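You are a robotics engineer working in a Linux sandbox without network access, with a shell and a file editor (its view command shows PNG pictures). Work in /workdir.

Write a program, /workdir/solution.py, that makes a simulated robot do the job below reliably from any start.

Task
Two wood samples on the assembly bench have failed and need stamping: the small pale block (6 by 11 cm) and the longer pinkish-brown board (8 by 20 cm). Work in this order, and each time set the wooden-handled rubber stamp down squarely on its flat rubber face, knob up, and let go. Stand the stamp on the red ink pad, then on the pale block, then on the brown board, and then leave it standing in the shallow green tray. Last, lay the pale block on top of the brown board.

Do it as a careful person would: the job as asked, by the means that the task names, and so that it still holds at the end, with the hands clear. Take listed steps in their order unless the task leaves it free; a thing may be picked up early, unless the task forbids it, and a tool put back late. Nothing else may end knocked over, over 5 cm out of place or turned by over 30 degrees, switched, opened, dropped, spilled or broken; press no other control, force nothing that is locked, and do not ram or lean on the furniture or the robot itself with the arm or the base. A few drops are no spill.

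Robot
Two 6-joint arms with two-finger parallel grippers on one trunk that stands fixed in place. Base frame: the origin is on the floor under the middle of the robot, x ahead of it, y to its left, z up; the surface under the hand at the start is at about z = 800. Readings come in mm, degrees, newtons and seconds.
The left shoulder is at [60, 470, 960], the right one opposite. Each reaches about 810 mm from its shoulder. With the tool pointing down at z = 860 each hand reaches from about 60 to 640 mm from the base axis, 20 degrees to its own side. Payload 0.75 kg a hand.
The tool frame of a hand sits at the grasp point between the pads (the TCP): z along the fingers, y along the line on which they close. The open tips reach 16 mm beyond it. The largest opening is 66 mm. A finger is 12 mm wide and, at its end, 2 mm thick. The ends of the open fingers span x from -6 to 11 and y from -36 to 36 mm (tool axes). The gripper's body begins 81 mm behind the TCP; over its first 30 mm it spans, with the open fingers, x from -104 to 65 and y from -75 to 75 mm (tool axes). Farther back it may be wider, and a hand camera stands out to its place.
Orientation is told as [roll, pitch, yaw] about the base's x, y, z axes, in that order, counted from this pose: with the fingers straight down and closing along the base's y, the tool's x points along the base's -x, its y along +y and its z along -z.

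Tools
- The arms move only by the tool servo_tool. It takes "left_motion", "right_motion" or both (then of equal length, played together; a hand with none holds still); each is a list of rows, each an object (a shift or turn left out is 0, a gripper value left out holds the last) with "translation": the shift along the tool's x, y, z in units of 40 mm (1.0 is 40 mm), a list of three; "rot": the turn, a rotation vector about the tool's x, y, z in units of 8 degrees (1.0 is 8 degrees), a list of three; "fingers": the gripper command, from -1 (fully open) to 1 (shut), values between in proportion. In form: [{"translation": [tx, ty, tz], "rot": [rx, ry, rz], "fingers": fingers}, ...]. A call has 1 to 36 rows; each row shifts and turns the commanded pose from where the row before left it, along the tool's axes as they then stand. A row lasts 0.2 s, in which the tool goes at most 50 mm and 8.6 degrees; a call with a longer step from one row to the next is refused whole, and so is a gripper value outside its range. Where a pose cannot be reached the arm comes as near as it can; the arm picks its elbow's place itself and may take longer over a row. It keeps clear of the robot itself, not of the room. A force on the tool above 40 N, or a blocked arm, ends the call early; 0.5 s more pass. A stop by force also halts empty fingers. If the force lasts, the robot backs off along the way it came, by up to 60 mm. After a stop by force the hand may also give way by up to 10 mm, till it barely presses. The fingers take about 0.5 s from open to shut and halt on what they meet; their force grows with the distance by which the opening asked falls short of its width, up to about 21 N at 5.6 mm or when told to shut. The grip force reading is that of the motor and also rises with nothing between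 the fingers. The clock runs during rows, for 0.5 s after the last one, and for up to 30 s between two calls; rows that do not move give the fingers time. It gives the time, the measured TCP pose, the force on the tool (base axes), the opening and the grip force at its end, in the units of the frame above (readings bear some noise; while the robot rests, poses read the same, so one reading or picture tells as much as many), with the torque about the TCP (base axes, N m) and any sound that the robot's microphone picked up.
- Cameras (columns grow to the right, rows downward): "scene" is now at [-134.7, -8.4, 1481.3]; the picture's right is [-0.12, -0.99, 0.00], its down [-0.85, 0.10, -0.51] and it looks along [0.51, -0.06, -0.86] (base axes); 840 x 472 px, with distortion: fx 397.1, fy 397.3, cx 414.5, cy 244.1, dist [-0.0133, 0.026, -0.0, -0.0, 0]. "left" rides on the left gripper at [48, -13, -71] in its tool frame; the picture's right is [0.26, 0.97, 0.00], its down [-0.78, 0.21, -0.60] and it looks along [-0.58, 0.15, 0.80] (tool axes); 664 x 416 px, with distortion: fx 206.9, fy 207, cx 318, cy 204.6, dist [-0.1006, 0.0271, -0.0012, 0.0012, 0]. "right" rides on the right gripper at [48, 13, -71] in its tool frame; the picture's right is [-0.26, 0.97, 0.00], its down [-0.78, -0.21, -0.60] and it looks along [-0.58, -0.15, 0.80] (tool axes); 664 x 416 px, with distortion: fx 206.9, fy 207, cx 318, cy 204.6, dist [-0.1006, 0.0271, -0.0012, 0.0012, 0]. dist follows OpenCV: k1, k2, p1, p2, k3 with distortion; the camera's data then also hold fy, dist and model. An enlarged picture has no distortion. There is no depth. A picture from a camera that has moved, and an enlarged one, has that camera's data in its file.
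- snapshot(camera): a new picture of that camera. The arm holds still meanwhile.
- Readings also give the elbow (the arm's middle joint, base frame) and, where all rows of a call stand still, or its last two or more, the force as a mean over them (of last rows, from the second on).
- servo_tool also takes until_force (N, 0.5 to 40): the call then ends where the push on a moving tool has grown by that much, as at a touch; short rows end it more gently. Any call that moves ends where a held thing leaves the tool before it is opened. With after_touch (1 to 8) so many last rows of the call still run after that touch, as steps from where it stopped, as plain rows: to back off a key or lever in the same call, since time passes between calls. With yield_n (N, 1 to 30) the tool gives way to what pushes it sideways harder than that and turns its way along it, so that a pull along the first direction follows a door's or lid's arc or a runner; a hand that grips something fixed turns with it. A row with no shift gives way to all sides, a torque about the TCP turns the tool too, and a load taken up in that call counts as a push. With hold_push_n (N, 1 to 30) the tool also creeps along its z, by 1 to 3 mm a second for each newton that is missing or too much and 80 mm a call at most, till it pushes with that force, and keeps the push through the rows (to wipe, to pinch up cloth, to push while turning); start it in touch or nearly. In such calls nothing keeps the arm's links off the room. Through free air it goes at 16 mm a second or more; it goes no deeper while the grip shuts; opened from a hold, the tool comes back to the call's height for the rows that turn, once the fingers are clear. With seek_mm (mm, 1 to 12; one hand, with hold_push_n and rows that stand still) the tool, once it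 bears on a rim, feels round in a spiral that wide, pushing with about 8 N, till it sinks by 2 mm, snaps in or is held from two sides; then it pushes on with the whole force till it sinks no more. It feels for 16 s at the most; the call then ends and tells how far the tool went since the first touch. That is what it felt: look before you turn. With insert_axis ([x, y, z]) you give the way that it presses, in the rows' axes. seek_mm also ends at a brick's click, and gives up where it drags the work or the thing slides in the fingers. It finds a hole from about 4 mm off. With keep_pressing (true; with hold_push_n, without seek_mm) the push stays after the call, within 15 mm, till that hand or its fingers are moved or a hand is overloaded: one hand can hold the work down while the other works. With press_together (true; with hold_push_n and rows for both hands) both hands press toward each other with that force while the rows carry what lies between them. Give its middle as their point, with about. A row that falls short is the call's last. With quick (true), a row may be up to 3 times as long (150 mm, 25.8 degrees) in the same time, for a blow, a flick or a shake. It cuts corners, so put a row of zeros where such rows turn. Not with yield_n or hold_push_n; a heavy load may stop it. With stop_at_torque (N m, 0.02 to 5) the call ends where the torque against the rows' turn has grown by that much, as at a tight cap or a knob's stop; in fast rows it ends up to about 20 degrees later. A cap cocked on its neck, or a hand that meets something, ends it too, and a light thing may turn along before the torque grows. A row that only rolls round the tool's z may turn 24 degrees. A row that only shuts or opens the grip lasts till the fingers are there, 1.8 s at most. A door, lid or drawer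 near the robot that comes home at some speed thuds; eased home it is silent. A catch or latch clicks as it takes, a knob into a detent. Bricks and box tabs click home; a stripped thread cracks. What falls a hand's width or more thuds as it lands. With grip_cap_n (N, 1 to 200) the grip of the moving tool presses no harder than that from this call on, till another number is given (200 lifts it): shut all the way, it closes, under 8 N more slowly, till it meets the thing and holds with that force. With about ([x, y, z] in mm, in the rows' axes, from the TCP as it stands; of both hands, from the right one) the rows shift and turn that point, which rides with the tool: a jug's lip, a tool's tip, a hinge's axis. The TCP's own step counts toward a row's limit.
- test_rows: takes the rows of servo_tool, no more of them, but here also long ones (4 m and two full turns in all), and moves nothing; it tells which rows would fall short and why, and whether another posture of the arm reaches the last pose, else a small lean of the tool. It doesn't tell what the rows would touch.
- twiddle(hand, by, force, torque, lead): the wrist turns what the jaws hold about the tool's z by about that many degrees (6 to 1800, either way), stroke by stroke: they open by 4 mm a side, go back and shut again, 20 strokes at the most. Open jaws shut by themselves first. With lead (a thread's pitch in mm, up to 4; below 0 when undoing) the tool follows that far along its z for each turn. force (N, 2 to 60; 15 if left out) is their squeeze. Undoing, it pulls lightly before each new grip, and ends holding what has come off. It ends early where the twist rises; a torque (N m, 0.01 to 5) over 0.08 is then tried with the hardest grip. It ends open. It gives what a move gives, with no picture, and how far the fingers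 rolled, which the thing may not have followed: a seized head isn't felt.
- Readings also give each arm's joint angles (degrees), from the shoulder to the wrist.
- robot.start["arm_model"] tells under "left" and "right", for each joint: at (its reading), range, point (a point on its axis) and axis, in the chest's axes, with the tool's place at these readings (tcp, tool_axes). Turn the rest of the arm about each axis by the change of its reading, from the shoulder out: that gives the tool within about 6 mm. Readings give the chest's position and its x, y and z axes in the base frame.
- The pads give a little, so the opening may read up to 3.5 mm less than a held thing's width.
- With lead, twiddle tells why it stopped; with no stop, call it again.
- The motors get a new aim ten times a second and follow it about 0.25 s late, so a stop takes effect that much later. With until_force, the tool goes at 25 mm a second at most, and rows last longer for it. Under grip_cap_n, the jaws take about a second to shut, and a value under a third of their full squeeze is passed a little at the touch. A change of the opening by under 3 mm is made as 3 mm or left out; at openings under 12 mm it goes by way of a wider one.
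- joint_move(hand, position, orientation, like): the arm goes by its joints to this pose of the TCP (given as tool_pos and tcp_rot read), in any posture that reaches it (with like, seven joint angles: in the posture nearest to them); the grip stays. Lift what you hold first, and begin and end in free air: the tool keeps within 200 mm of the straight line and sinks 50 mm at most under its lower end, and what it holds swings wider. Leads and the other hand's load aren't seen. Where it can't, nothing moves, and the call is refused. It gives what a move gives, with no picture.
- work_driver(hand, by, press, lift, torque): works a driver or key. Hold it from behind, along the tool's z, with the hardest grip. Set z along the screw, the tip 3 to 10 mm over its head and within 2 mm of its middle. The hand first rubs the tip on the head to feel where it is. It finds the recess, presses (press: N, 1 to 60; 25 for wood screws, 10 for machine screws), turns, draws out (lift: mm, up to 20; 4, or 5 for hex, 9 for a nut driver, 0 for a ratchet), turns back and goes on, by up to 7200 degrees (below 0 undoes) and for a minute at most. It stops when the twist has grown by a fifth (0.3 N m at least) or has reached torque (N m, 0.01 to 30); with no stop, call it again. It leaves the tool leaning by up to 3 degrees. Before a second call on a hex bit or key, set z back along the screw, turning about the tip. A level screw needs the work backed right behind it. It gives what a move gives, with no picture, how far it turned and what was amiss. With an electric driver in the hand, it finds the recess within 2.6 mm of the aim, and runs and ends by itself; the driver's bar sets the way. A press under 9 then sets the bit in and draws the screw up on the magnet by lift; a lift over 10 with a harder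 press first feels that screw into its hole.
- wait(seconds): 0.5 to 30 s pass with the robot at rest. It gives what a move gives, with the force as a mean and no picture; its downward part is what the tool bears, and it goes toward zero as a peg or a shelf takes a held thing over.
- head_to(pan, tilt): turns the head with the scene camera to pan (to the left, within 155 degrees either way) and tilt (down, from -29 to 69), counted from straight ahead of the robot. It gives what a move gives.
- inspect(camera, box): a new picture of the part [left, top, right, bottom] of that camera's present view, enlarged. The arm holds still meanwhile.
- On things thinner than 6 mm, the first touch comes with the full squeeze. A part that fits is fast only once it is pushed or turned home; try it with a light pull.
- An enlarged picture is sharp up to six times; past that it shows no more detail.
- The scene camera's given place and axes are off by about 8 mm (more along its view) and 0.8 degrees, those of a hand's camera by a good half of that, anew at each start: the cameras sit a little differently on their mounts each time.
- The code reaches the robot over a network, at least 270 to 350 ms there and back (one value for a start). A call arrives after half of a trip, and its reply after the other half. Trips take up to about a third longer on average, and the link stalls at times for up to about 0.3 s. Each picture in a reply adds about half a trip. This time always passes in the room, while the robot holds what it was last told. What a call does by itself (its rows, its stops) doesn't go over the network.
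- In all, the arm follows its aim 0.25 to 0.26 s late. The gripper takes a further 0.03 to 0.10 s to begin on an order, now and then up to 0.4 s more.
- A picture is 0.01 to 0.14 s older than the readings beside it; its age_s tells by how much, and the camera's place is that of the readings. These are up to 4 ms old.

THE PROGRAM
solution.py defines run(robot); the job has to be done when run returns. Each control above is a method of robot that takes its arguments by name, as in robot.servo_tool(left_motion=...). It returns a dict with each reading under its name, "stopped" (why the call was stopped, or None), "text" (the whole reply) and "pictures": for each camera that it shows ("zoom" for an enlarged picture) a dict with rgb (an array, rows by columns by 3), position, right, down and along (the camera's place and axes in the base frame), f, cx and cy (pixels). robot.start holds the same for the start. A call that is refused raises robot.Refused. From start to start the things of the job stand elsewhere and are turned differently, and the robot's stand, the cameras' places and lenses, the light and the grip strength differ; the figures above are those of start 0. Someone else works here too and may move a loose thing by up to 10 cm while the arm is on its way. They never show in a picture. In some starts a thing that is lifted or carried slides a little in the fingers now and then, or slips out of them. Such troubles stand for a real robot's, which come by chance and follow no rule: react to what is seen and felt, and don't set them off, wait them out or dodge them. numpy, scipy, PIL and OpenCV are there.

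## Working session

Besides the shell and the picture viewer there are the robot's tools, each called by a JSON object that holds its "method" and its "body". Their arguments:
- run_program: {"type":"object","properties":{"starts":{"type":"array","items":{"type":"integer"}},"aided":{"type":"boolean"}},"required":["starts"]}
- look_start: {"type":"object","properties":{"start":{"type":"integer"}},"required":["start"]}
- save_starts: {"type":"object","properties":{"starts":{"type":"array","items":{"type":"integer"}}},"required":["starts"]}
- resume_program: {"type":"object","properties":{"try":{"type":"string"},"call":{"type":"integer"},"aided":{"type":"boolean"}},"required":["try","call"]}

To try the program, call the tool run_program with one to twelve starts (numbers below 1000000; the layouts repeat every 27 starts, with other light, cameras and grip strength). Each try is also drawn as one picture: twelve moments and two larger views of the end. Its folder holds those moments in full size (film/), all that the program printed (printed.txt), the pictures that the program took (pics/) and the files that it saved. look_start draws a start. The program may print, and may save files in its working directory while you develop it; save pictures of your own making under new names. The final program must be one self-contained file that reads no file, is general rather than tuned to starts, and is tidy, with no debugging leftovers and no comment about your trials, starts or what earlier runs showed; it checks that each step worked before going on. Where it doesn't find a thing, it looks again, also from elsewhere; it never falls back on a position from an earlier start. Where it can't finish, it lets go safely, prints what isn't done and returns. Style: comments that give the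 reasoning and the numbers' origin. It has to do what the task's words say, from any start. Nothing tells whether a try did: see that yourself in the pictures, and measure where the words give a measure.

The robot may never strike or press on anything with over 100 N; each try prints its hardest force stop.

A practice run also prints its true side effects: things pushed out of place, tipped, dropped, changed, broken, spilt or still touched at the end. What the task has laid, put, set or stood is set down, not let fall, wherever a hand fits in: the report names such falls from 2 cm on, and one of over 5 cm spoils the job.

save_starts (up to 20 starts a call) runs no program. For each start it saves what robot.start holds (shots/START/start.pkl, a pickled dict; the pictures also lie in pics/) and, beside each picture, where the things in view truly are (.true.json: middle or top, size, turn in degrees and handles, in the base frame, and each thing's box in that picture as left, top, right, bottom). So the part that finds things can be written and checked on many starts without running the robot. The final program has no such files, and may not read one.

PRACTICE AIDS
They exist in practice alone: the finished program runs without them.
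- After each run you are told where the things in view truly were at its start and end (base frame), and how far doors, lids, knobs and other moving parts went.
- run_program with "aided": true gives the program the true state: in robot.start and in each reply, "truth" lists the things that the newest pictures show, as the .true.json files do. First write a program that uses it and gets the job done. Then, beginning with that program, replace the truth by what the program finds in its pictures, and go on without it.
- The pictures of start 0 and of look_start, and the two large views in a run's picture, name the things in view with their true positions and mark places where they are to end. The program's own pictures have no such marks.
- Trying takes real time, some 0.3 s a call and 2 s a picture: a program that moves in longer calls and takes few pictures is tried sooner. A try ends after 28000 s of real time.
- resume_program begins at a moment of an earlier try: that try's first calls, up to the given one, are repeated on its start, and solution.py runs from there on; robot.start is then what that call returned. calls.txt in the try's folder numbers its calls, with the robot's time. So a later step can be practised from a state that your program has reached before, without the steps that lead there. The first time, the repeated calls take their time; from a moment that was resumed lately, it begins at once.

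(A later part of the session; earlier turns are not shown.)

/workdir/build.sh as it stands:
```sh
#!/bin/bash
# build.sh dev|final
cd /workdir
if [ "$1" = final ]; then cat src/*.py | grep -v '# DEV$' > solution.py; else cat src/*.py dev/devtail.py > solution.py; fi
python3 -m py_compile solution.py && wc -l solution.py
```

```bash
cd /workdir && cat src/j_*
```

```text
# ---------------------------------------------------------------------------
# The job
# ---------------------------------------------------------------------------

STEPS = [(STAMP, PAD), (STAMP, BLOCK), (STAMP, BOARD), (STAMP, TRAY), (BLOCK, BOARD)]
TRAVEL_Z = BENCH_Z + 160  # the open fingers pass 35 mm over the stamp where it stands on the board
AWKWARD = 10  # the cost of a plan that is near more than one limit
ATTEMPTS = 12  # at each step


class Job:
    def __init__(self, robot):
        self.robot = robot
        self.hands = [Hand(robot, side) for side in ("left", "right")]
        self.bench = Bench(robot)
        self.undone = list(STEPS)
        self.busy = set(self.hands)  # the hands that are over the bench
        self.origin = None  # where the held thing was taken from
        self.released_on = None  # the target on which a thing was last let go

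    # --- Getting about ---

    def overhead(self, hand, tool):
        """A pose at travelling height over the given one, drawn toward the shoulder if it is far out."""
        tool = nudged(tool, max(0, TRAVEL_Z - tool[2, 3]) * UP)
        stretch = hand.arm.stretch(nudged(tool, -hand.error))
        excess = norm(stretch[:2]) - np.sqrt(570 ** 2 - stretch[2] ** 2)
        return nudged(tool, -max(0, excess) * unit(stretch[:2]))

    def rise(self, hand):
        if hand.pose[2, 3] < TRAVEL_Z - 15:
            hand.move(self.overhead(hand, hand.pose), 25)

    def park(self, hands):
        """Takes these hands to where they neither hide the bench nor are in the other's way."""
        for hand in [hand for hand in hands if hand in self.busy]:
            self.rise(hand)
            hand.travel(pose(hand.arm.shoulder + (160, 0, 120), DOWN))
            self.busy.remove(hand)

    def go_to(self, hand, tool):
        """Brings an empty hand to this pose, over the top of everything."""
        self.park([other for other in self.hands if other is not hand])
        self.busy.add(hand)
        self.rise(hand)
        hand.travel(self.overhead(hand, tool))
        hand.move(tool, 20)

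    # --- Looking ---

    def survey(self):
        """Finds all things with the arms out of the way."""
        self.park(self.hands)
        if self.bench.map is None:
            self.calibrate()
        else:
            self.bench.find_all(self.bench.overview())

    def calibrate(self):
        """The first survey, which also measures how far the cameras and the hands are off."""
        self.robot.head_to(pan=3, tilt=51)  # has the whole work area in the overview
        for hand in self.hands:
            hand.find_mount()
        view, pictures = self.bench.overview(), self.robot.start["pictures"]
        self.bench.find_all(view)
        self.bench.level(view, [hand.view(pictures[hand.side]) for hand in self.hands])
        self.bench.find_all(view)
        for hand in self.hands:
            self.look(hand, pictures[hand.side])

    def hunt(self, shapes):
        """Looks through the hands' cameras for any of these things that the overview didn't show."""
        for (ahead, inward), hand in itertools.product(((280, 290), (420, 290), (260, 440), (300, 80)), self.hands):
            missing = [shape for shape in shapes if shape not in self.bench.things]
            if missing:
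                spot = hand.arm.shoulder + (ahead, -inward * np.sign(hand.arm.shoulder[1]), 30)
                self.go_to(hand, pose(spot, DOWN))
                view = self.look(hand)
                for shape in missing:
                    self.bench.find(view, shape, NEARLY_FLAT)
                dump(view, self.bench.things)  # DEV
        for shape in set(shapes) - set(self.bench.things):
            raise Trouble(f"the {shape} is nowhere to be seen")

    def look(self, hand, picture=None):
        """A picture from the hand's camera, by which the hand's true pose is corrected as well."""
        view = hand.view(picture)
        tool = view.pose @ inverse(hand.mount)
        read = nudged(tool, -hand.error)
        angles = hand.arm.angles(read)[0]
        if hand.held:
            self.bench.things[hand.held] = tool @ inverse(hand.grip)
        if self.bench.locate(view, hand.doubt(angles)) is not None:
            hand.error, hand.located = step_between(read, view.pose @ inverse(hand.mount)), angles
        log("  look", hand.side, hand.located is angles, "error", hand.error, "q", angles)  # DEV
        return view

    def sight(self, hand, shape):
        """Measures where a resting thing is, through the camera of the hand that is to take it."""
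        view, guess = self.look(hand), self.bench.things[shape]
        fit = max((self.bench.fit(view, shape, guess, NEARLY_FLAT, slack) for slack in (5, 12)), key=merit)
        log("  sight", shape, step_between(guess, fit.pose), f"{fit.support:.2f} {fit.seen:.2f}")  # DEV
        dump(view, {**self.bench.things, shape: fit.pose})  # DEV
        if fit.support < 0.65 or fit.seen < 0.4:
            raise Trouble(f"the {shape} isn't where it was")
        self.bench.things[shape] = fit.pose

    def sight_held(self, hand):
        """Measures how the thing sits in the fingers, where it may have slid or swung."""
        view = self.look(hand)
        shape, guess = hand.held, hand.pose @ inverse(hand.grip)
        finder, closing = Finder(view, view.clear), hand.pose[:3, 1]
        fit = finder.fit(shape, guess, ANY_WAY / 2, 4)
        if fit.support < SURE:
            slid = [nudged(hand.pose, np.append(-drop * UP, angle * closing)) @ inverse(hand.grip)
                    for drop in (0, 6, 12) for angle in range(-36, 37, 12)]
            fit = max([fit] + [finder.fit(shape, other, ANY_WAY / 2, 5) for other in slid], key=merit)
        log("  held", shape, step_between(guess, fit.pose), f"{fit.support:.2f} {fit.seen:.2f}", hand.width)  # DEV
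        if fit.support < SURE or norm(step_between(guess, fit.pose)) > 4: dump(view, {**self.bench.things, shape: fit.pose})  # DEV
        if fit.support < 0.5:
            raise Trouble(f"the {shape} isn't to be seen in the fingers")
        self.bench.things[shape], hand.grip = fit.pose, inverse(fit.pose) @ hand.pose

    def past_arm(self, view, hand):
        """Masks the arm, and what it holds, in a view from the scene camera."""
        self.bench.things[hand.held] = hand.pose @ inverse(hand.grip)
        view.clear = view.without(hand.hulls())
        return view

    def has_moved(self, target, hand):
        """Whether what shows of the target past the arm disagrees with where it was."""
        view, place = self.past_arm(self.bench.closeup(target), hand), self.bench.things[target]
        fit = self.bench.fit(view, target, place, FLAT / 10, 2)
        log("  check", target, step_between(place, fit.pose), f"{fit.support:.2f} {fit.seen:.2f}")  # DEV
        dump(view, self.bench.things)  # DEV
        return fit.seen > 0.15 and (fit.support < 0.6 or norm(step_between(place, fit.pose)) > 5)

    # --- Taking, carrying and setting down ---

    def fetch(self, hand, shape, grip):
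        """Takes hold of the thing and lifts it."""
        things = self.bench.things
        self.go_to(hand, things[shape] @ grip @ pose((0, 0, -BACK_OFF)))
        if not hand.mount_found:
            hand.find_mount()
        self.sight(hand, shape)
        hand.engaged = True
        # An off-centre grip would tip the stamp, and the block leaves the fingers 3 mm on each side.
        # So the hand lines up round the knob, or with its tips 6 mm over the block.
        tolerance, above = np.array([2.5, 1.0, 2.5]), 0 if shape is STAMP else 21
        for _ in range(4):
            hand.settle(nudged(things[shape] @ grip, above * UP), tolerance, 12)
            self.sight(hand, shape)
            log("  grasp miss", step_between(hand.pose, nudged(things[shape] @ grip, above * UP))[:3] @ hand.pose[:3, :3])  # DEV
            if hand.is_at(nudged(things[shape] @ grip, above * UP), 1.3 * tolerance):
                break
        if above and hand.lower(things[shape] @ grip, 0) > 4:
            raise Trouble(f"a finger came down on the {shape}")
        hand.held, hand.grip, self.origin = shape, inverse(things[shape]) @ hand.pose, things[shape]
        self.released_on = None
        hand.set_fingers(SHUT)
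        log("  width", hand.width)  # DEV
        hand.check_hold()
        hand.settle(carried(shape, hand.grip, hand.pose), 4, 10)
        hand.check_hold()
        self.sight_held(hand)

    def carry(self, hand, place):
        """Carries the held thing till it is over the place."""
        path = route(hand, hand.held, hand.grip, hand.pose, place @ hand.grip, self.bench.others(hand.held))
        if path is None:
            raise Trouble(f"there is no way to carry the {hand.held} to its place")
        hand.follow(path)
        hand.check_hold()

    def set_down(self, hand, place, target=None):
        """Stands the held thing at the place and lets go; False, still holding it, if the target has gone."""
        self.carry(hand, place)
        if target and self.has_moved(target, hand):
            return False
        self.sight_held(hand)
        hand.settle(nudged(place @ hand.grip, 10 * UP), 2.5, 8)
        self.sight_held(hand)  # the last chance to allow for a slide in the fingers
        log("  place miss", step_between(hand.pose, place @ hand.grip))  # DEV
        gap = hand.lower(place @ hand.grip, 12)
        log("  gap", gap, step_between(hand.pose, place @ hand.grip))  # DEV
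        hand.check_hold()
        if target and self.has_moved(target, hand):
            return False
        if not -9 < gap < 8:  # heights are known to about 5 mm, and the lowest thing is 14 mm high
            raise Trouble(f"the {hand.held} didn't touch down at the expected height")
        self.released_on = target
        self.let_go(hand)
        return True

    def deliver(self, hand, place, target):
        """Sets the held thing down, and follows the target if that is moved meanwhile."""
        shape, bench = hand.held, self.bench
        for _ in range(3):
            if self.set_down(hand, place, target):
                return
            hand.move(carried(shape, hand.grip, hand.pose), 10)
            if not bench.find(self.past_arm(bench.overview(), hand), target, FLAT):
                raise Trouble(f"the {target} isn't where it was")
            plan = plan_transfer([hand], shape, bench.things[shape], (hand.grip[None], np.zeros(1)),
                                 places_on(shape, target, bench.things[target]), bench.others(shape))
            if plan is None:
                raise Trouble(f"the {target} has been moved out of this grip's reach")
            place = plan.place
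        raise Trouble(f"the {target} keeps moving")

    def let_go(self, hand):
        """Opens the fingers and draws them back, clear of whatever is between them."""
        if hand.held:
            self.bench.things[hand.held] = hand.pose @ inverse(hand.grip)
        hand.held = None
        if hand.width < OPENING - 3:
            hand.set_fingers(OPEN)
        hand.move(hand.pose @ pose((0, 0, -BACK_OFF)), 12)
        hand.engaged = False

    def put_back(self, hand):
        """Sets the held thing down where it came from, or else on bare bench, or else where it is."""
        for place in itertools.chain([self.origin], itertools.islice(self.bench.free_places(hand.held), 30)):
            with suppress(Trouble):
                hand.check_hold()
                self.set_down(hand, place)
            if not hand.is_holding():
                return
        hand.lower(nudged(carried(hand.held, hand.grip, hand.pose), (BENCH_Z - CARRY_Z) * UP), 12)

    def empty_hands(self):
        for hand in self.hands:
            if hand.is_holding():
                self.put_back(hand)
            if hand.engaged:
                self.let_go(hand)

    # --- Steps ---

    def plan(self, shape, target, failed):
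        """A plan and where it leads: to the target, or to None, the bench, for a better grip.

        Grips like those that have failed, given as the tool's poses, are avoided.
        """
        bench = self.bench
        where, others = bench.things[shape], bench.others(shape)
        grips, costs = grips_for(shape)
        for tool in failed:
            costs += [2 * np.exp(-norm(step_between(tool, where @ grip) / 25) ** 2) for grip in grips]

        def best(start, places):
            return plan_transfer(self.hands, shape, start, (grips, costs), places, others)

        places = places_on(shape, target, bench.things[target])
        direct, relay = best(where, places), None
        # An inked stamp would mark the bench, so it goes there only if nothing else helps.
        if not direct or (direct.cost > AWKWARD and shape is BLOCK):
            limit = direct.cost - 4 if direct else np.inf
            for place in itertools.islice(bench.free_places(shape), 150):
                first = best(where, (np.array([place, place @ upright(0, 0, 0, 180)]), np.zeros(2)))
                second = first and first.cost < limit and best(place, places)
                if second and second.cost < limit:
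                    relay, limit = first, max(first.cost, second.cost) - 1
                    if limit < AWKWARD / 2:
                        break
        if not (direct or relay):
            raise Trouble(f"no hand can bring the {shape} to the {target}")
        return (relay, None) if relay else (direct, target)

    def do(self, shape, target):
        """Does one step and sees that it is done, beginning again whenever something goes wrong."""
        self.released_on, failed = None, []
        for attempt in range(ATTEMPTS):
            try:
                if attempt or self.busy:
                    self.empty_hands()
                    self.survey()
                self.hunt((shape, target))
                log("room", self.released_on, self.bench.room_on(shape, target))  # DEV
                if self.released_on is target and self.bench.stands_on(shape, target):
                    return True
                plan, goal = self.plan(shape, target, failed)
                log("plan", shape, goal, plan.hand.side, f"{plan.cost:.1f}", show(self.bench.things[shape] @ plan.grip), show(plan.place @ plan.grip))  # DEV
                failed.append(self.bench.things[shape] @ plan.grip)  # it counts only if there is another attempt
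                self.fetch(plan.hand, shape, plan.grip)
                self.deliver(plan.hand, plan.place, goal)
            except Trouble as trouble:
                log("TROUBLE", trouble)  # DEV
                print(f"{shape} to {target}: {trouble}")
        return False

    def work(self):
        """Does the steps in their order, and the last two again if what they did hasn't held."""
        for _ in range(3):
            while self.undone:
                if not self.do(*self.undone[0]):
                    return
                self.undone.pop(0)
            self.undone = [step for step in STEPS[-2:] if not self.bench.stands_on(*step)]


def run(robot):
    robot = Logged(robot)  # DEV
    job = Job(robot)
    try:
        job.work()
    finally:
        log("undone", [tuple(map(str, step)) for step in job.undone])  # DEV
        for shape, target in job.undone:
            print(f"Not done: {shape} on {target}")
        with suppress(Trouble):
            job.empty_hands()
            job.park(job.hands)
```

```bash
cd /workdir && echo 'ATTEMPTS = 6' >> dev/devtail.py && ./build.sh dev
```

```text
1465 solution.py
```

{"method": "run_program", "body": {"starts": [106,107,127,128]}}

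```text
start 106: the program ran to its end; ended at 213 s after 141 calls; force stops 0; side effects: none; picture: runs/012_start106/film.png
truly, at the start (base frame, mm): rubber stamp middle [373.0, 93.0, 839.0], turned 36.0 degrees; ink pad top [613.0, 80.0, 814.0], turned 110.0 degrees; ash test piece middle [427.0, 278.0, 809.0], turned 56.0 degrees; walnut sample board middle [350.0, 1.0, 815.0], turned 0.0 degrees; kit tray top [402.0, -143.0, 804.0], turned -159.0 degrees; kit tray middle [402.0, -143.0, 815.0], turned -159.0 degrees; ink pad middle [579.0, 68.0, 808.0], turned 110.0 degrees; moisture meter power button middle [570.0, 531.0, 836.0], slid to -0.0 (shut 0.0, open 5.0); palm sander run button middle [738.0, 190.0, 900.0], slid to -0.0 (shut 0.0, open 5.0); moisture meter middle [570.0, 553.0, 814.0], turned 0.0 degrees; sander battery middle [780.0, 190.0, 934.0], turned -90.0 degrees; cordless driver trigger middle [797.0, 360.0, 948.0], slid to -0.0 (shut 0.0, open 5.0)
truly, at the end (base frame, mm): rubber stamp middle [348.0, 1.0, 869.0], turned -180.0 degrees; ink pad top [613.0, 80.0, 814.0], turned 109.0 degrees; ash test piece middle [427.0, 278.0, 809.0], turned 56.0 degrees; walnut sample board middle [350.0, 1.0, 815.0], turned 0.0 degrees; kit tray top [402.0, -143.0, 804.0], turned -159.0 degrees; stool leg middle [500.0, -370.0, 814.0], turned -90.0 degrees; stool leg middle [550.0, -370.0, 814.0], turned -90.0 degrees; carpenter pencil middle [475.0, 677.0, 803.0], turned -92.0 degrees; moisture meter power button middle [570.0, 531.0, 836.0], slid to -0.0 (shut 0.0, open 5.0)
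truly, parts that move: moisture meter power button slides from 0 (shut) to 5 (open) mm: -0 at the start, -0 to -0 on the way, -0 at the end; palm sander run button slides from 0 (shut) to 5 (open) mm: -0 at the start, -0 to -0 on the way, -0 at the end; cordless driver trigger slides from 0 (shut) to 5 (open) mm: -0 at the start, -0 to -0 on the way, -0 at the end; abrasives drawer slides from 0 (shut) to 312 (open) mm: 0 at the start, 0 to 0 on the way, 0 at the end; palm sander pad turns from 0 (shut) to 360 (open) degrees: 0 at the start, 0 to 0 on the way, 0 at the end; cordless driver direction slider slides from 0 (shut) to 12 (open) mm: -0 at the start, -0 to -0 on the way, -0 at the end; clamps drawer slides from 0 (shut) to 312 (open) mm: 0 at the start, 0 to 0 on the way, 0 at the end
stamp to brown board: no hand can bring the stamp to the brown board
stamp to brown board: no hand can bring the stamp to the brown board
stamp to brown board: no hand can bring the stamp to the brown board
stamp to brown board: no hand can bring the stamp to the brown board
stamp to brown board: no hand can bring the stamp to the brown board
Not done: stamp on brown board
Not done: stamp on green tray
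Not done: pale block on brown board

start 107: the program ran to its end; ended at 295 s after 214 calls; force stops 0; side effects: none; picture: runs/012_start107/film.png
truly, at the start (base frame, mm): rubber stamp middle [462.0, 147.0, 839.0], turned -170.0 degrees; ink pad top [595.0, 129.0, 814.0], turned -178.0 degrees; ash test piece middle [340.0, 99.0, 809.0], turned -2.0 degrees; walnut sample board middle [396.0, -15.0, 815.0], turned 0.0 degrees; kit tray top [513.0, -170.0, 804.0], turned -4.0 degrees; kit tray middle [513.0, -170.0, 815.0], turned -4.0 degrees; carpenter pencil middle [475.0, 577.0, 803.0], turned -92.0 degrees; ink pad middle [596.0, 93.0, 808.0], turned -178.0 degrees; moisture meter power button middle [616.0, 515.0, 836.0], slid to -0.0 (shut 0.0, open 5.0); moisture meter middle [616.0, 537.0, 814.0], turned 0.0 degrees; beech dowel middle [670.0, 610.0, 805.0], turned -80.0 degrees; stool leg middle [500.0, -470.0, 814.0], turned -90.0 degrees
truly, at the end (base frame, mm): rubber stamp middle [512.0, -171.0, 843.0], turned 176.0 degrees; ink pad top [595.0, 129.0, 814.0], turned -178.0 degrees; ash test piece middle [396.0, -16.0, 839.0], turned 0.0 degrees; walnut sample board middle [396.0, -15.0, 815.0], turned 0.0 degrees; kit tray top [513.0, -170.0, 804.0], turned -4.0 degrees; carpenter pencil middle [475.0, 577.0, 803.0], turned -92.0 degrees; stool leg middle [500.0, -470.0, 814.0], turned -90.0 degrees; stool leg middle [550.0, -470.0, 814.0], turned -90.0 degrees
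truly, parts that move: moisture meter power button slides from 0 (shut) to 5 (open) mm: -0 at the start, -0 to -0 on the way, -0 at the end; clamps drawer slides from 0 (shut) to 312 (open) mm: 0 at the start, 0 to 0 on the way, 0 at the end; abrasives drawer slides from 0 (shut) to 312 (open) mm: 0 at the start, 0 to 0 on the way, 0 at the end; palm sander run button slides from 0 (shut) to 5 (open) mm: -0 at the start, -0 to -0 on the way, -0 at the end; cordless driver trigger slides from 0 (shut) to 5 (open) mm: -0 at the start, -0 to -0 on the way, -0 at the end; palm sander pad turns from 0 (shut) to 360 (open) degrees: 0 at the start, 0 to 0 on the way, 0 at the end; cordless driver direction slider slides from 0 (shut) to 12 (open) mm: -0 at the start, -0 to -0 on the way, -0 at the end
pale block to brown board: the left arm stopped: stopped in row 5 (left hand): the held thing left the tool; the commanded pose is now the measured one

start 127: the program ran to its end; ended at 337 s after 235 calls; force stops 0; side effects: none; picture: runs/012_start127/film.png
truly, at the start (base frame, mm): rubber stamp middle [459.0, -13.0, 839.0], turned -14.0 degrees; ink pad top [580.0, -42.0, 814.0], turned -2.0 degrees; ash test piece middle [448.0, 88.0, 809.0], turned 151.0 degrees; walnut sample board middle [400.0, -92.0, 815.0], turned 0.0 degrees; kit tray top [548.0, -230.0, 804.0], turned 177.0 degrees; kit tray middle [548.0, -230.0, 815.0], turned 177.0 degrees; ink pad middle [581.0, -6.0, 808.0], turned -2.0 degrees; stool leg middle [550.0, -420.0, 814.0], turned -90.0 degrees; abrasives drawer middle [440.0, 145.0, 668.0], slid to 0.0 (shut 0.0, open 312.0); stool leg middle [600.0, -420.0, 814.0], turned -90.0 degrees; clamps drawer middle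 [440.0, -385.0, 668.0], slid to 0.0 (shut 0.0, open 312.0); stool leg middle [650.0, -420.0, 814.0], turned -90.0 degrees
truly, at the end (base frame, mm): rubber stamp middle [550.0, -230.0, 843.0], turned -3.0 degrees; ink pad top [580.0, -42.0, 814.0], turned -2.0 degrees; ash test piece middle [401.0, -92.0, 839.0], turned 180.0 degrees; walnut sample board middle [400.0, -92.0, 815.0], turned 0.0 degrees; kit tray top [548.0, -230.0, 804.0], turned 177.0 degrees; stool leg middle [550.0, -420.0, 814.0], turned -90.0 degrees; carpenter pencil middle [525.0, 627.0, 803.0], turned -92.0 degrees
truly, parts that move: abrasives drawer slides from 0 (shut) to 312 (open) mm: 0 at the start, 0 to 0 on the way, 0 at the end; clamps drawer slides from 0 (shut) to 312 (open) mm: 0 at the start, 0 to 0 on the way, 0 at the end; palm sander run button slides from 0 (shut) to 5 (open) mm: -0 at the start, -0 to -0 on the way, -0 at the end; palm sander pad turns from 0 (shut) to 360 (open) degrees: 0 at the start, 0 to 0 on the way, 0 at the end; cordless driver direction slider slides from 0 (shut) to 12 (open) mm: -0 at the start, -0 to -0 on the way, -0 at the end; moisture meter power button slides from 0 (shut) to 5 (open) mm: -0 at the start, -0 to -0 on the way, -0 at the end; cordless driver trigger slides from 0 (shut) to 5 (open) mm: -0 at the start, -0 to -0 on the way, -0 at the end

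start 128: the program ran to its end; ended at 298 s after 203 calls; force stops 0; side effects: none; picture: runs/012_start128/film.png
truly, at the start (base frame, mm): rubber stamp middle [483.0, -110.0, 839.0], turned 24.0 degrees; ink pad top [585.0, -148.0, 814.0], turned -69.0 degrees; ash test piece middle [352.0, 96.0, 809.0], turned -113.0 degrees; walnut sample board middle [417.0, -199.0, 815.0], turned 2.0 degrees; kit tray top [527.0, -320.0, 804.0], turned -7.0 degrees; kit tray middle [527.0, -320.0, 815.0], turned -7.0 degrees; abrasives drawer middle [440.0, 45.0, 668.0], slid to 0.0 (shut 0.0, open 312.0); ink pad middle [619.0, -135.0, 808.0], turned -69.0 degrees; moisture meter power button middle [620.0, 334.0, 836.0], slid to -0.0 (shut 0.0, open 5.0); stool leg middle [550.0, -520.0, 814.0], turned -90.0 degrees; moisture meter middle [620.0, 356.0, 814.0], turned 0.0 degrees
truly, at the end (base frame, mm): rubber stamp middle [529.0, -318.0, 843.0], turned 173.0 degrees; ink pad top [585.0, -148.0, 814.0], turned -69.0 degrees; ash test piece middle [418.0, -199.0, 839.0], turned -177.0 degrees; walnut sample board middle [417.0, -199.0, 815.0], turned 2.0 degrees; kit tray top [527.0, -320.0, 804.0], turned -7.0 degrees; carpenter pencil middle [525.0, 527.0, 803.0], turned -92.0 degrees; stool leg middle [550.0, -520.0, 814.0], turned -90.0 degrees; kit tray middle [527.0, -320.0, 815.0], turned -7.0 degrees
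truly, parts that move: abrasives drawer slides from 0 (shut) to 312 (open) mm: 0 at the start, 0 to 0 on the way, 0 at the end; moisture meter power button slides from 0 (shut) to 5 (open) mm: -0 at the start, -0 to -0 on the way, -0 at the end; clamps drawer slides from 0 (shut) to 312 (open) mm: 0 at the start, 0 to 0 on the way, 0 at the end; palm sander pad turns from 0 (shut) to 360 (open) degrees: 0 at the start, 0 to 0 on the way, 0 at the end; palm sander run button slides from 0 (shut) to 5 (open) mm: -0 at the start, -0 to -0 on the way, -0 at the end; cordless driver trigger slides from 0 (shut) to 5 (open) mm: -0 at the start, -0 to -0 on the way, -0 at the end
pale block to brown board: a finger came down on the pale block
```

```bash
cd /workdir && grep -vE '^ +(move|lower|look)' runs/012_start106/log.txt | cut -c1-170
```

```text
mount left [ 5.  -2.3  2.8 -0.1 -0.   0.2] 1.0
mount right [-3.4  0.8  4.9 -0.1  0.   0.1] 0.94
survey stamp (373.8 91.1 800.0 yaw 34.4 tilt 0.0) 0.78 1.00
survey pale block (424.3 274.2 800.0 yaw 56.2 tilt 0.0) 0.83 1.00
survey brown board (350.9 0.1 800.0 yaw 0.7 tilt 0.0) 0.90 1.00
survey ink pad (610.5 81.2 800.0 yaw 110.2 tilt 0.0) 0.97 1.00
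survey green tray (406.3 -141.0 800.0 yaw 21.5 tilt 0.0) 0.80 1.00
  dump 1
level 2 [ 0.   0.  10.2 -0.1  0.1  0. ] [np.float64(-13.395960367240946), np.float64(-7.007103506296971)]
survey stamp (381.1 92.0 800.0 yaw 35.4 tilt 0.0) 0.94 1.00
survey pale block (432.2 277.7 800.0 yaw 56.4 tilt 0.0) 0.97 1.00
survey brown board (358.5 -1.0 800.0 yaw 0.6 tilt 0.0) 0.99 1.00
survey ink pad (619.9 81.6 800.0 yaw 110.2 tilt 0.0) 0.98 1.00
survey green tray (412.6 -145.1 800.0 yaw 21.6 tilt 0.0) 0.93 1.00
  dump 2
room None -inf
plan stamp ink pad left 3.7 (381.0 91.8 864.0 yaw 65.4 tilt 145.0) (620.1 81.5 878.0 yaw 140.2 tilt 145.0)
  sight stamp [-1.7 -2.3 -1.3 -0.1  0.3  1.5] 0.93 1.00
  dump 3
  sight stamp [ 0.7  0.7  1.1 -0.2 -0.1  0.2] 0.98 1.00
  dump 4
  grasp miss [-1.2  0.9 -0.2]
  width 28.2
  held stamp [ 0.2 -0.3 -0.1 -1.  -0.3 -0.7] 0.96 0.75 28.2
   FORCE [-24.7, 17.5, -2.9]
  check ink pad [ 1.2  0.4 -0.   0.  -0.  -0.3] 0.96 0.73
  dump 5
  held stamp [-0.4  0.2  0.3  0.4  0.6  0.2] 0.96 0.76 28.2
  held stamp [-0.  -0.1  0.1 -0.   0.   0. ] 0.94 0.76 28.2
  place miss [ -0.2   1.1 -11.5   0.2  -0.3  -0.3]
   FORCE [-22.3, 14.4, 0.4]
  gap 0.012486491499316799 [ 0.4 -0.6 -0.  -0.  -0.2 -0. ]
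  check ink pad [ 0.4 -0.1 -0.   0.  -0.  -0.5] 0.99 0.59
  dump 6
   FORCE [20.8, -15.7, -3.1]
survey stamp (620.6 82.9 814.0 yaw 110.0 tilt 0.0) 0.85 1.00
survey pale block (432.1 277.6 800.0 yaw 56.4 tilt 0.0) 0.97 1.00
survey brown board (358.6 -0.9 800.0 yaw 0.7 tilt 0.0) 0.96 1.00
survey ink pad (619.9 81.6 800.0 yaw 110.2 tilt 0.0) 0.97 0.76
survey green tray (412.6 -145.1 800.0 yaw 21.5 tilt 0.0) 0.92 1.00
  dump 7
room ink pad 12.759271819940196
room None -268.559060245374
plan stamp pale block left 3.6 (620.7 82.8 878.0 yaw 140.0 tilt 145.0) (432.1 277.8 882.0 yaw -93.6 tilt 145.0)
   FORCE [-20.3, 14.9, -3.8]
  sight stamp [-0.2 -0.9 -1.  -0.  -0.1  0.4] 0.94 1.00
  dump 8
   FORCE [-23.0, 17.1, -0.4]
  sight stamp [-0.4  0.2  0.6  0.   0.1 -0.1] 0.93 1.00
  dump 9
  grasp miss [-0.4  0.3 -0.8]
  width 28.2
   FORCE [27.2, -20.4, -0.7]
  held stamp [-0.6  0.9 -0.9  0.1 -0.3 -0.3] 0.94 0.76 28.2
  check pale block [ 0.2  0.1  0.   0.  -0.   0.1] 0.97 0.73
  dump 10
  held stamp [-0.1 -0.1 -0.4 -0.5  0.   0. ] 0.98 0.76 28.2
  held stamp [ 0.1 -0.2 -0.1 -0.3 -0.1  0.5] 0.98 0.76 28.2
  place miss [-0.2 -0.9 -8.3  0.4  0.1 -0.3]
  gap -1.4314858968498356 [-0.9 -0.3  1.4  0.   0.5  0.3]
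  check pale block [ 0.   0.3  0.   0.  -0.   0. ] 0.96 0.58
  dump 11
survey stamp (434.2 276.2 818.0 yaw -125.8 tilt 0.0) 0.89 1.00
survey pale block (432.2 277.7 800.0 yaw 56.3 tilt 0.0) 0.96 0.86
survey brown board (358.6 -0.9 800.0 yaw 0.7 tilt 0.0) 0.96 1.00
survey ink pad (620.0 81.6 800.0 yaw 110.2 tilt 0.0) 0.98 1.00
survey green tray (412.5 -145.1 800.0 yaw 21.6 tilt 0.0) 0.93 1.00
  dump 12
room pale block 11.316293803554672
room None -inf
plan stamp brown board left 0.2 (436.1 276.0 881.6 yaw 174.2 tilt 165.0) (359.5 -2.5 893.6 yaw 120.7 tilt 165.0)
  sight stamp [ 0.6 -0.1 -1.4 -0.   0.2  1.7] 0.90 1.00
  dump 13
  sight stamp [-0.3 -0.1  0.8  0.   0.2 -0.2] 0.96 1.00
  dump 14
  grasp miss [-1.5 -1.6 -0.4]
  sight stamp [ 0.1  0.2 -0.1  0.1 -0.   0.1] 0.94 1.00
  dump 15
  grasp miss [-0.6  0.8  0.1]
  width 28.5
  held stamp [-0.8 -0.7 -0.9 -0.3  0.2 -0.4] 0.97 0.72 28.5
  check brown board [ 0.  -0.1 -0.   0.  -0.  -0.1] 0.97 0.55
  dump 16
  held stamp [ 0.5 -1.9 -1.1 -1.   0.1 -0. ] 0.94 0.72 28.5
   FORCE [12.8, -22.5, -1.1]
  held stamp [ 0.1 -0.   0.  -0.  -0.2 -0. ] 0.92 0.73 28.5
  place miss [ 1.  -1.  -7.8 -0.1  0.1  0. ]
  gap -1.2818843737329644 [ 0.4  0.9  1.3  0.5 -0.1 -0.4]
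  check brown board [-0.5 -0.1 -0.   0.  -0.  -0.1] 0.98 0.50
  dump 17
survey stamp (330.1 -4.2 869.2 yaw 170.6 tilt 105.7) 0.77 1.00
survey pale block (432.2 277.8 800.0 yaw 56.4 tilt 0.0) 0.97 1.00
survey brown board (358.6 -0.7 800.0 yaw 0.7 tilt 0.0) 0.98 1.00
survey ink pad (620.0 81.6 800.0 yaw 110.1 tilt 0.0) 0.98 1.00
survey green tray (412.6 -145.1 800.0 yaw 21.6 tilt 0.0) 0.92 1.00
  dump 18
room brown board -inf
TROUBLE no hand can bring the stamp to the brown board
survey stamp (323.9 -3.1 867.2 yaw -178.4 tilt 98.6) 0.82 1.00
survey pale block (432.2 277.8 800.0 yaw 56.4 tilt 0.0) 0.97 1.00
survey brown board (358.5 -0.7 800.0 yaw 0.7 tilt 0.0) 0.98 1.00
survey ink pad (620.1 81.6 800.0 yaw 110.2 tilt 0.0) 0.98 1.00
survey green tray (412.6 -145.1 800.0 yaw 21.6 tilt 0.0) 0.93 1.00
  dump 19
room brown board -inf
TROUBLE no hand can bring the stamp to the brown board
survey stamp (326.0 1.4 876.0 yaw -171.2 tilt 107.0) 0.81 1.00
survey pale block (432.2 277.8 800.0 yaw 56.4 tilt 0.0) 0.97 1.00
survey brown board (358.6 -0.7 800.0 yaw 0.8 tilt 0.0) 0.97 1.00
survey ink pad (620.1 81.6 800.0 yaw 110.2 tilt 0.0) 0.98 1.00
survey green tray (412.6 -145.1 800.0 yaw 21.6 tilt 0.0) 0.92 1.00
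  dump 20
room brown board -inf
TROUBLE no hand can bring the stamp to the brown board
survey stamp (323.5 -3.0 868.8 yaw -179.9 tilt 99.5) 0.81 1.00
survey pale block (432.2 277.8 800.0 yaw 56.4 tilt 0.0) 0.97 1.00
survey brown board (358.5 -0.6 800.0 yaw 0.8 tilt 0.0) 0.98 1.00
survey ink pad (620.1 81.6 800.0 yaw 110.1 tilt 0.0) 0.98 1.00
survey green tray (412.6 -145.1 800.0 yaw 21.6 tilt 0.0) 0.92 1.00
  dump 21
room brown board -inf
TROUBLE no hand can bring the stamp to the brown board
survey stamp (326.0 1.1 875.9 yaw -174.5 tilt 107.0) 0.80 1.00
survey pale block (432.1 277.8 800.0 yaw 56.4 tilt 0.0) 0.97 1.00
survey brown board (358.6 -0.7 800.0 yaw 0.7 tilt 0.0) 0.97 1.00
survey ink pad (620.0 81.6 800.0 yaw 110.1 tilt 0.0) 0.98 1.00
survey green tray (412.6 -145.1 800.0 yaw 21.5 tilt 0.0) 0.93 1.00
  dump 22
room brown board -inf
TROUBLE no hand can bring the stamp to the brown board
undone [('stamp', 'brown board'), ('stamp', 'green tray'), ('pale block', 'brown board')]
```

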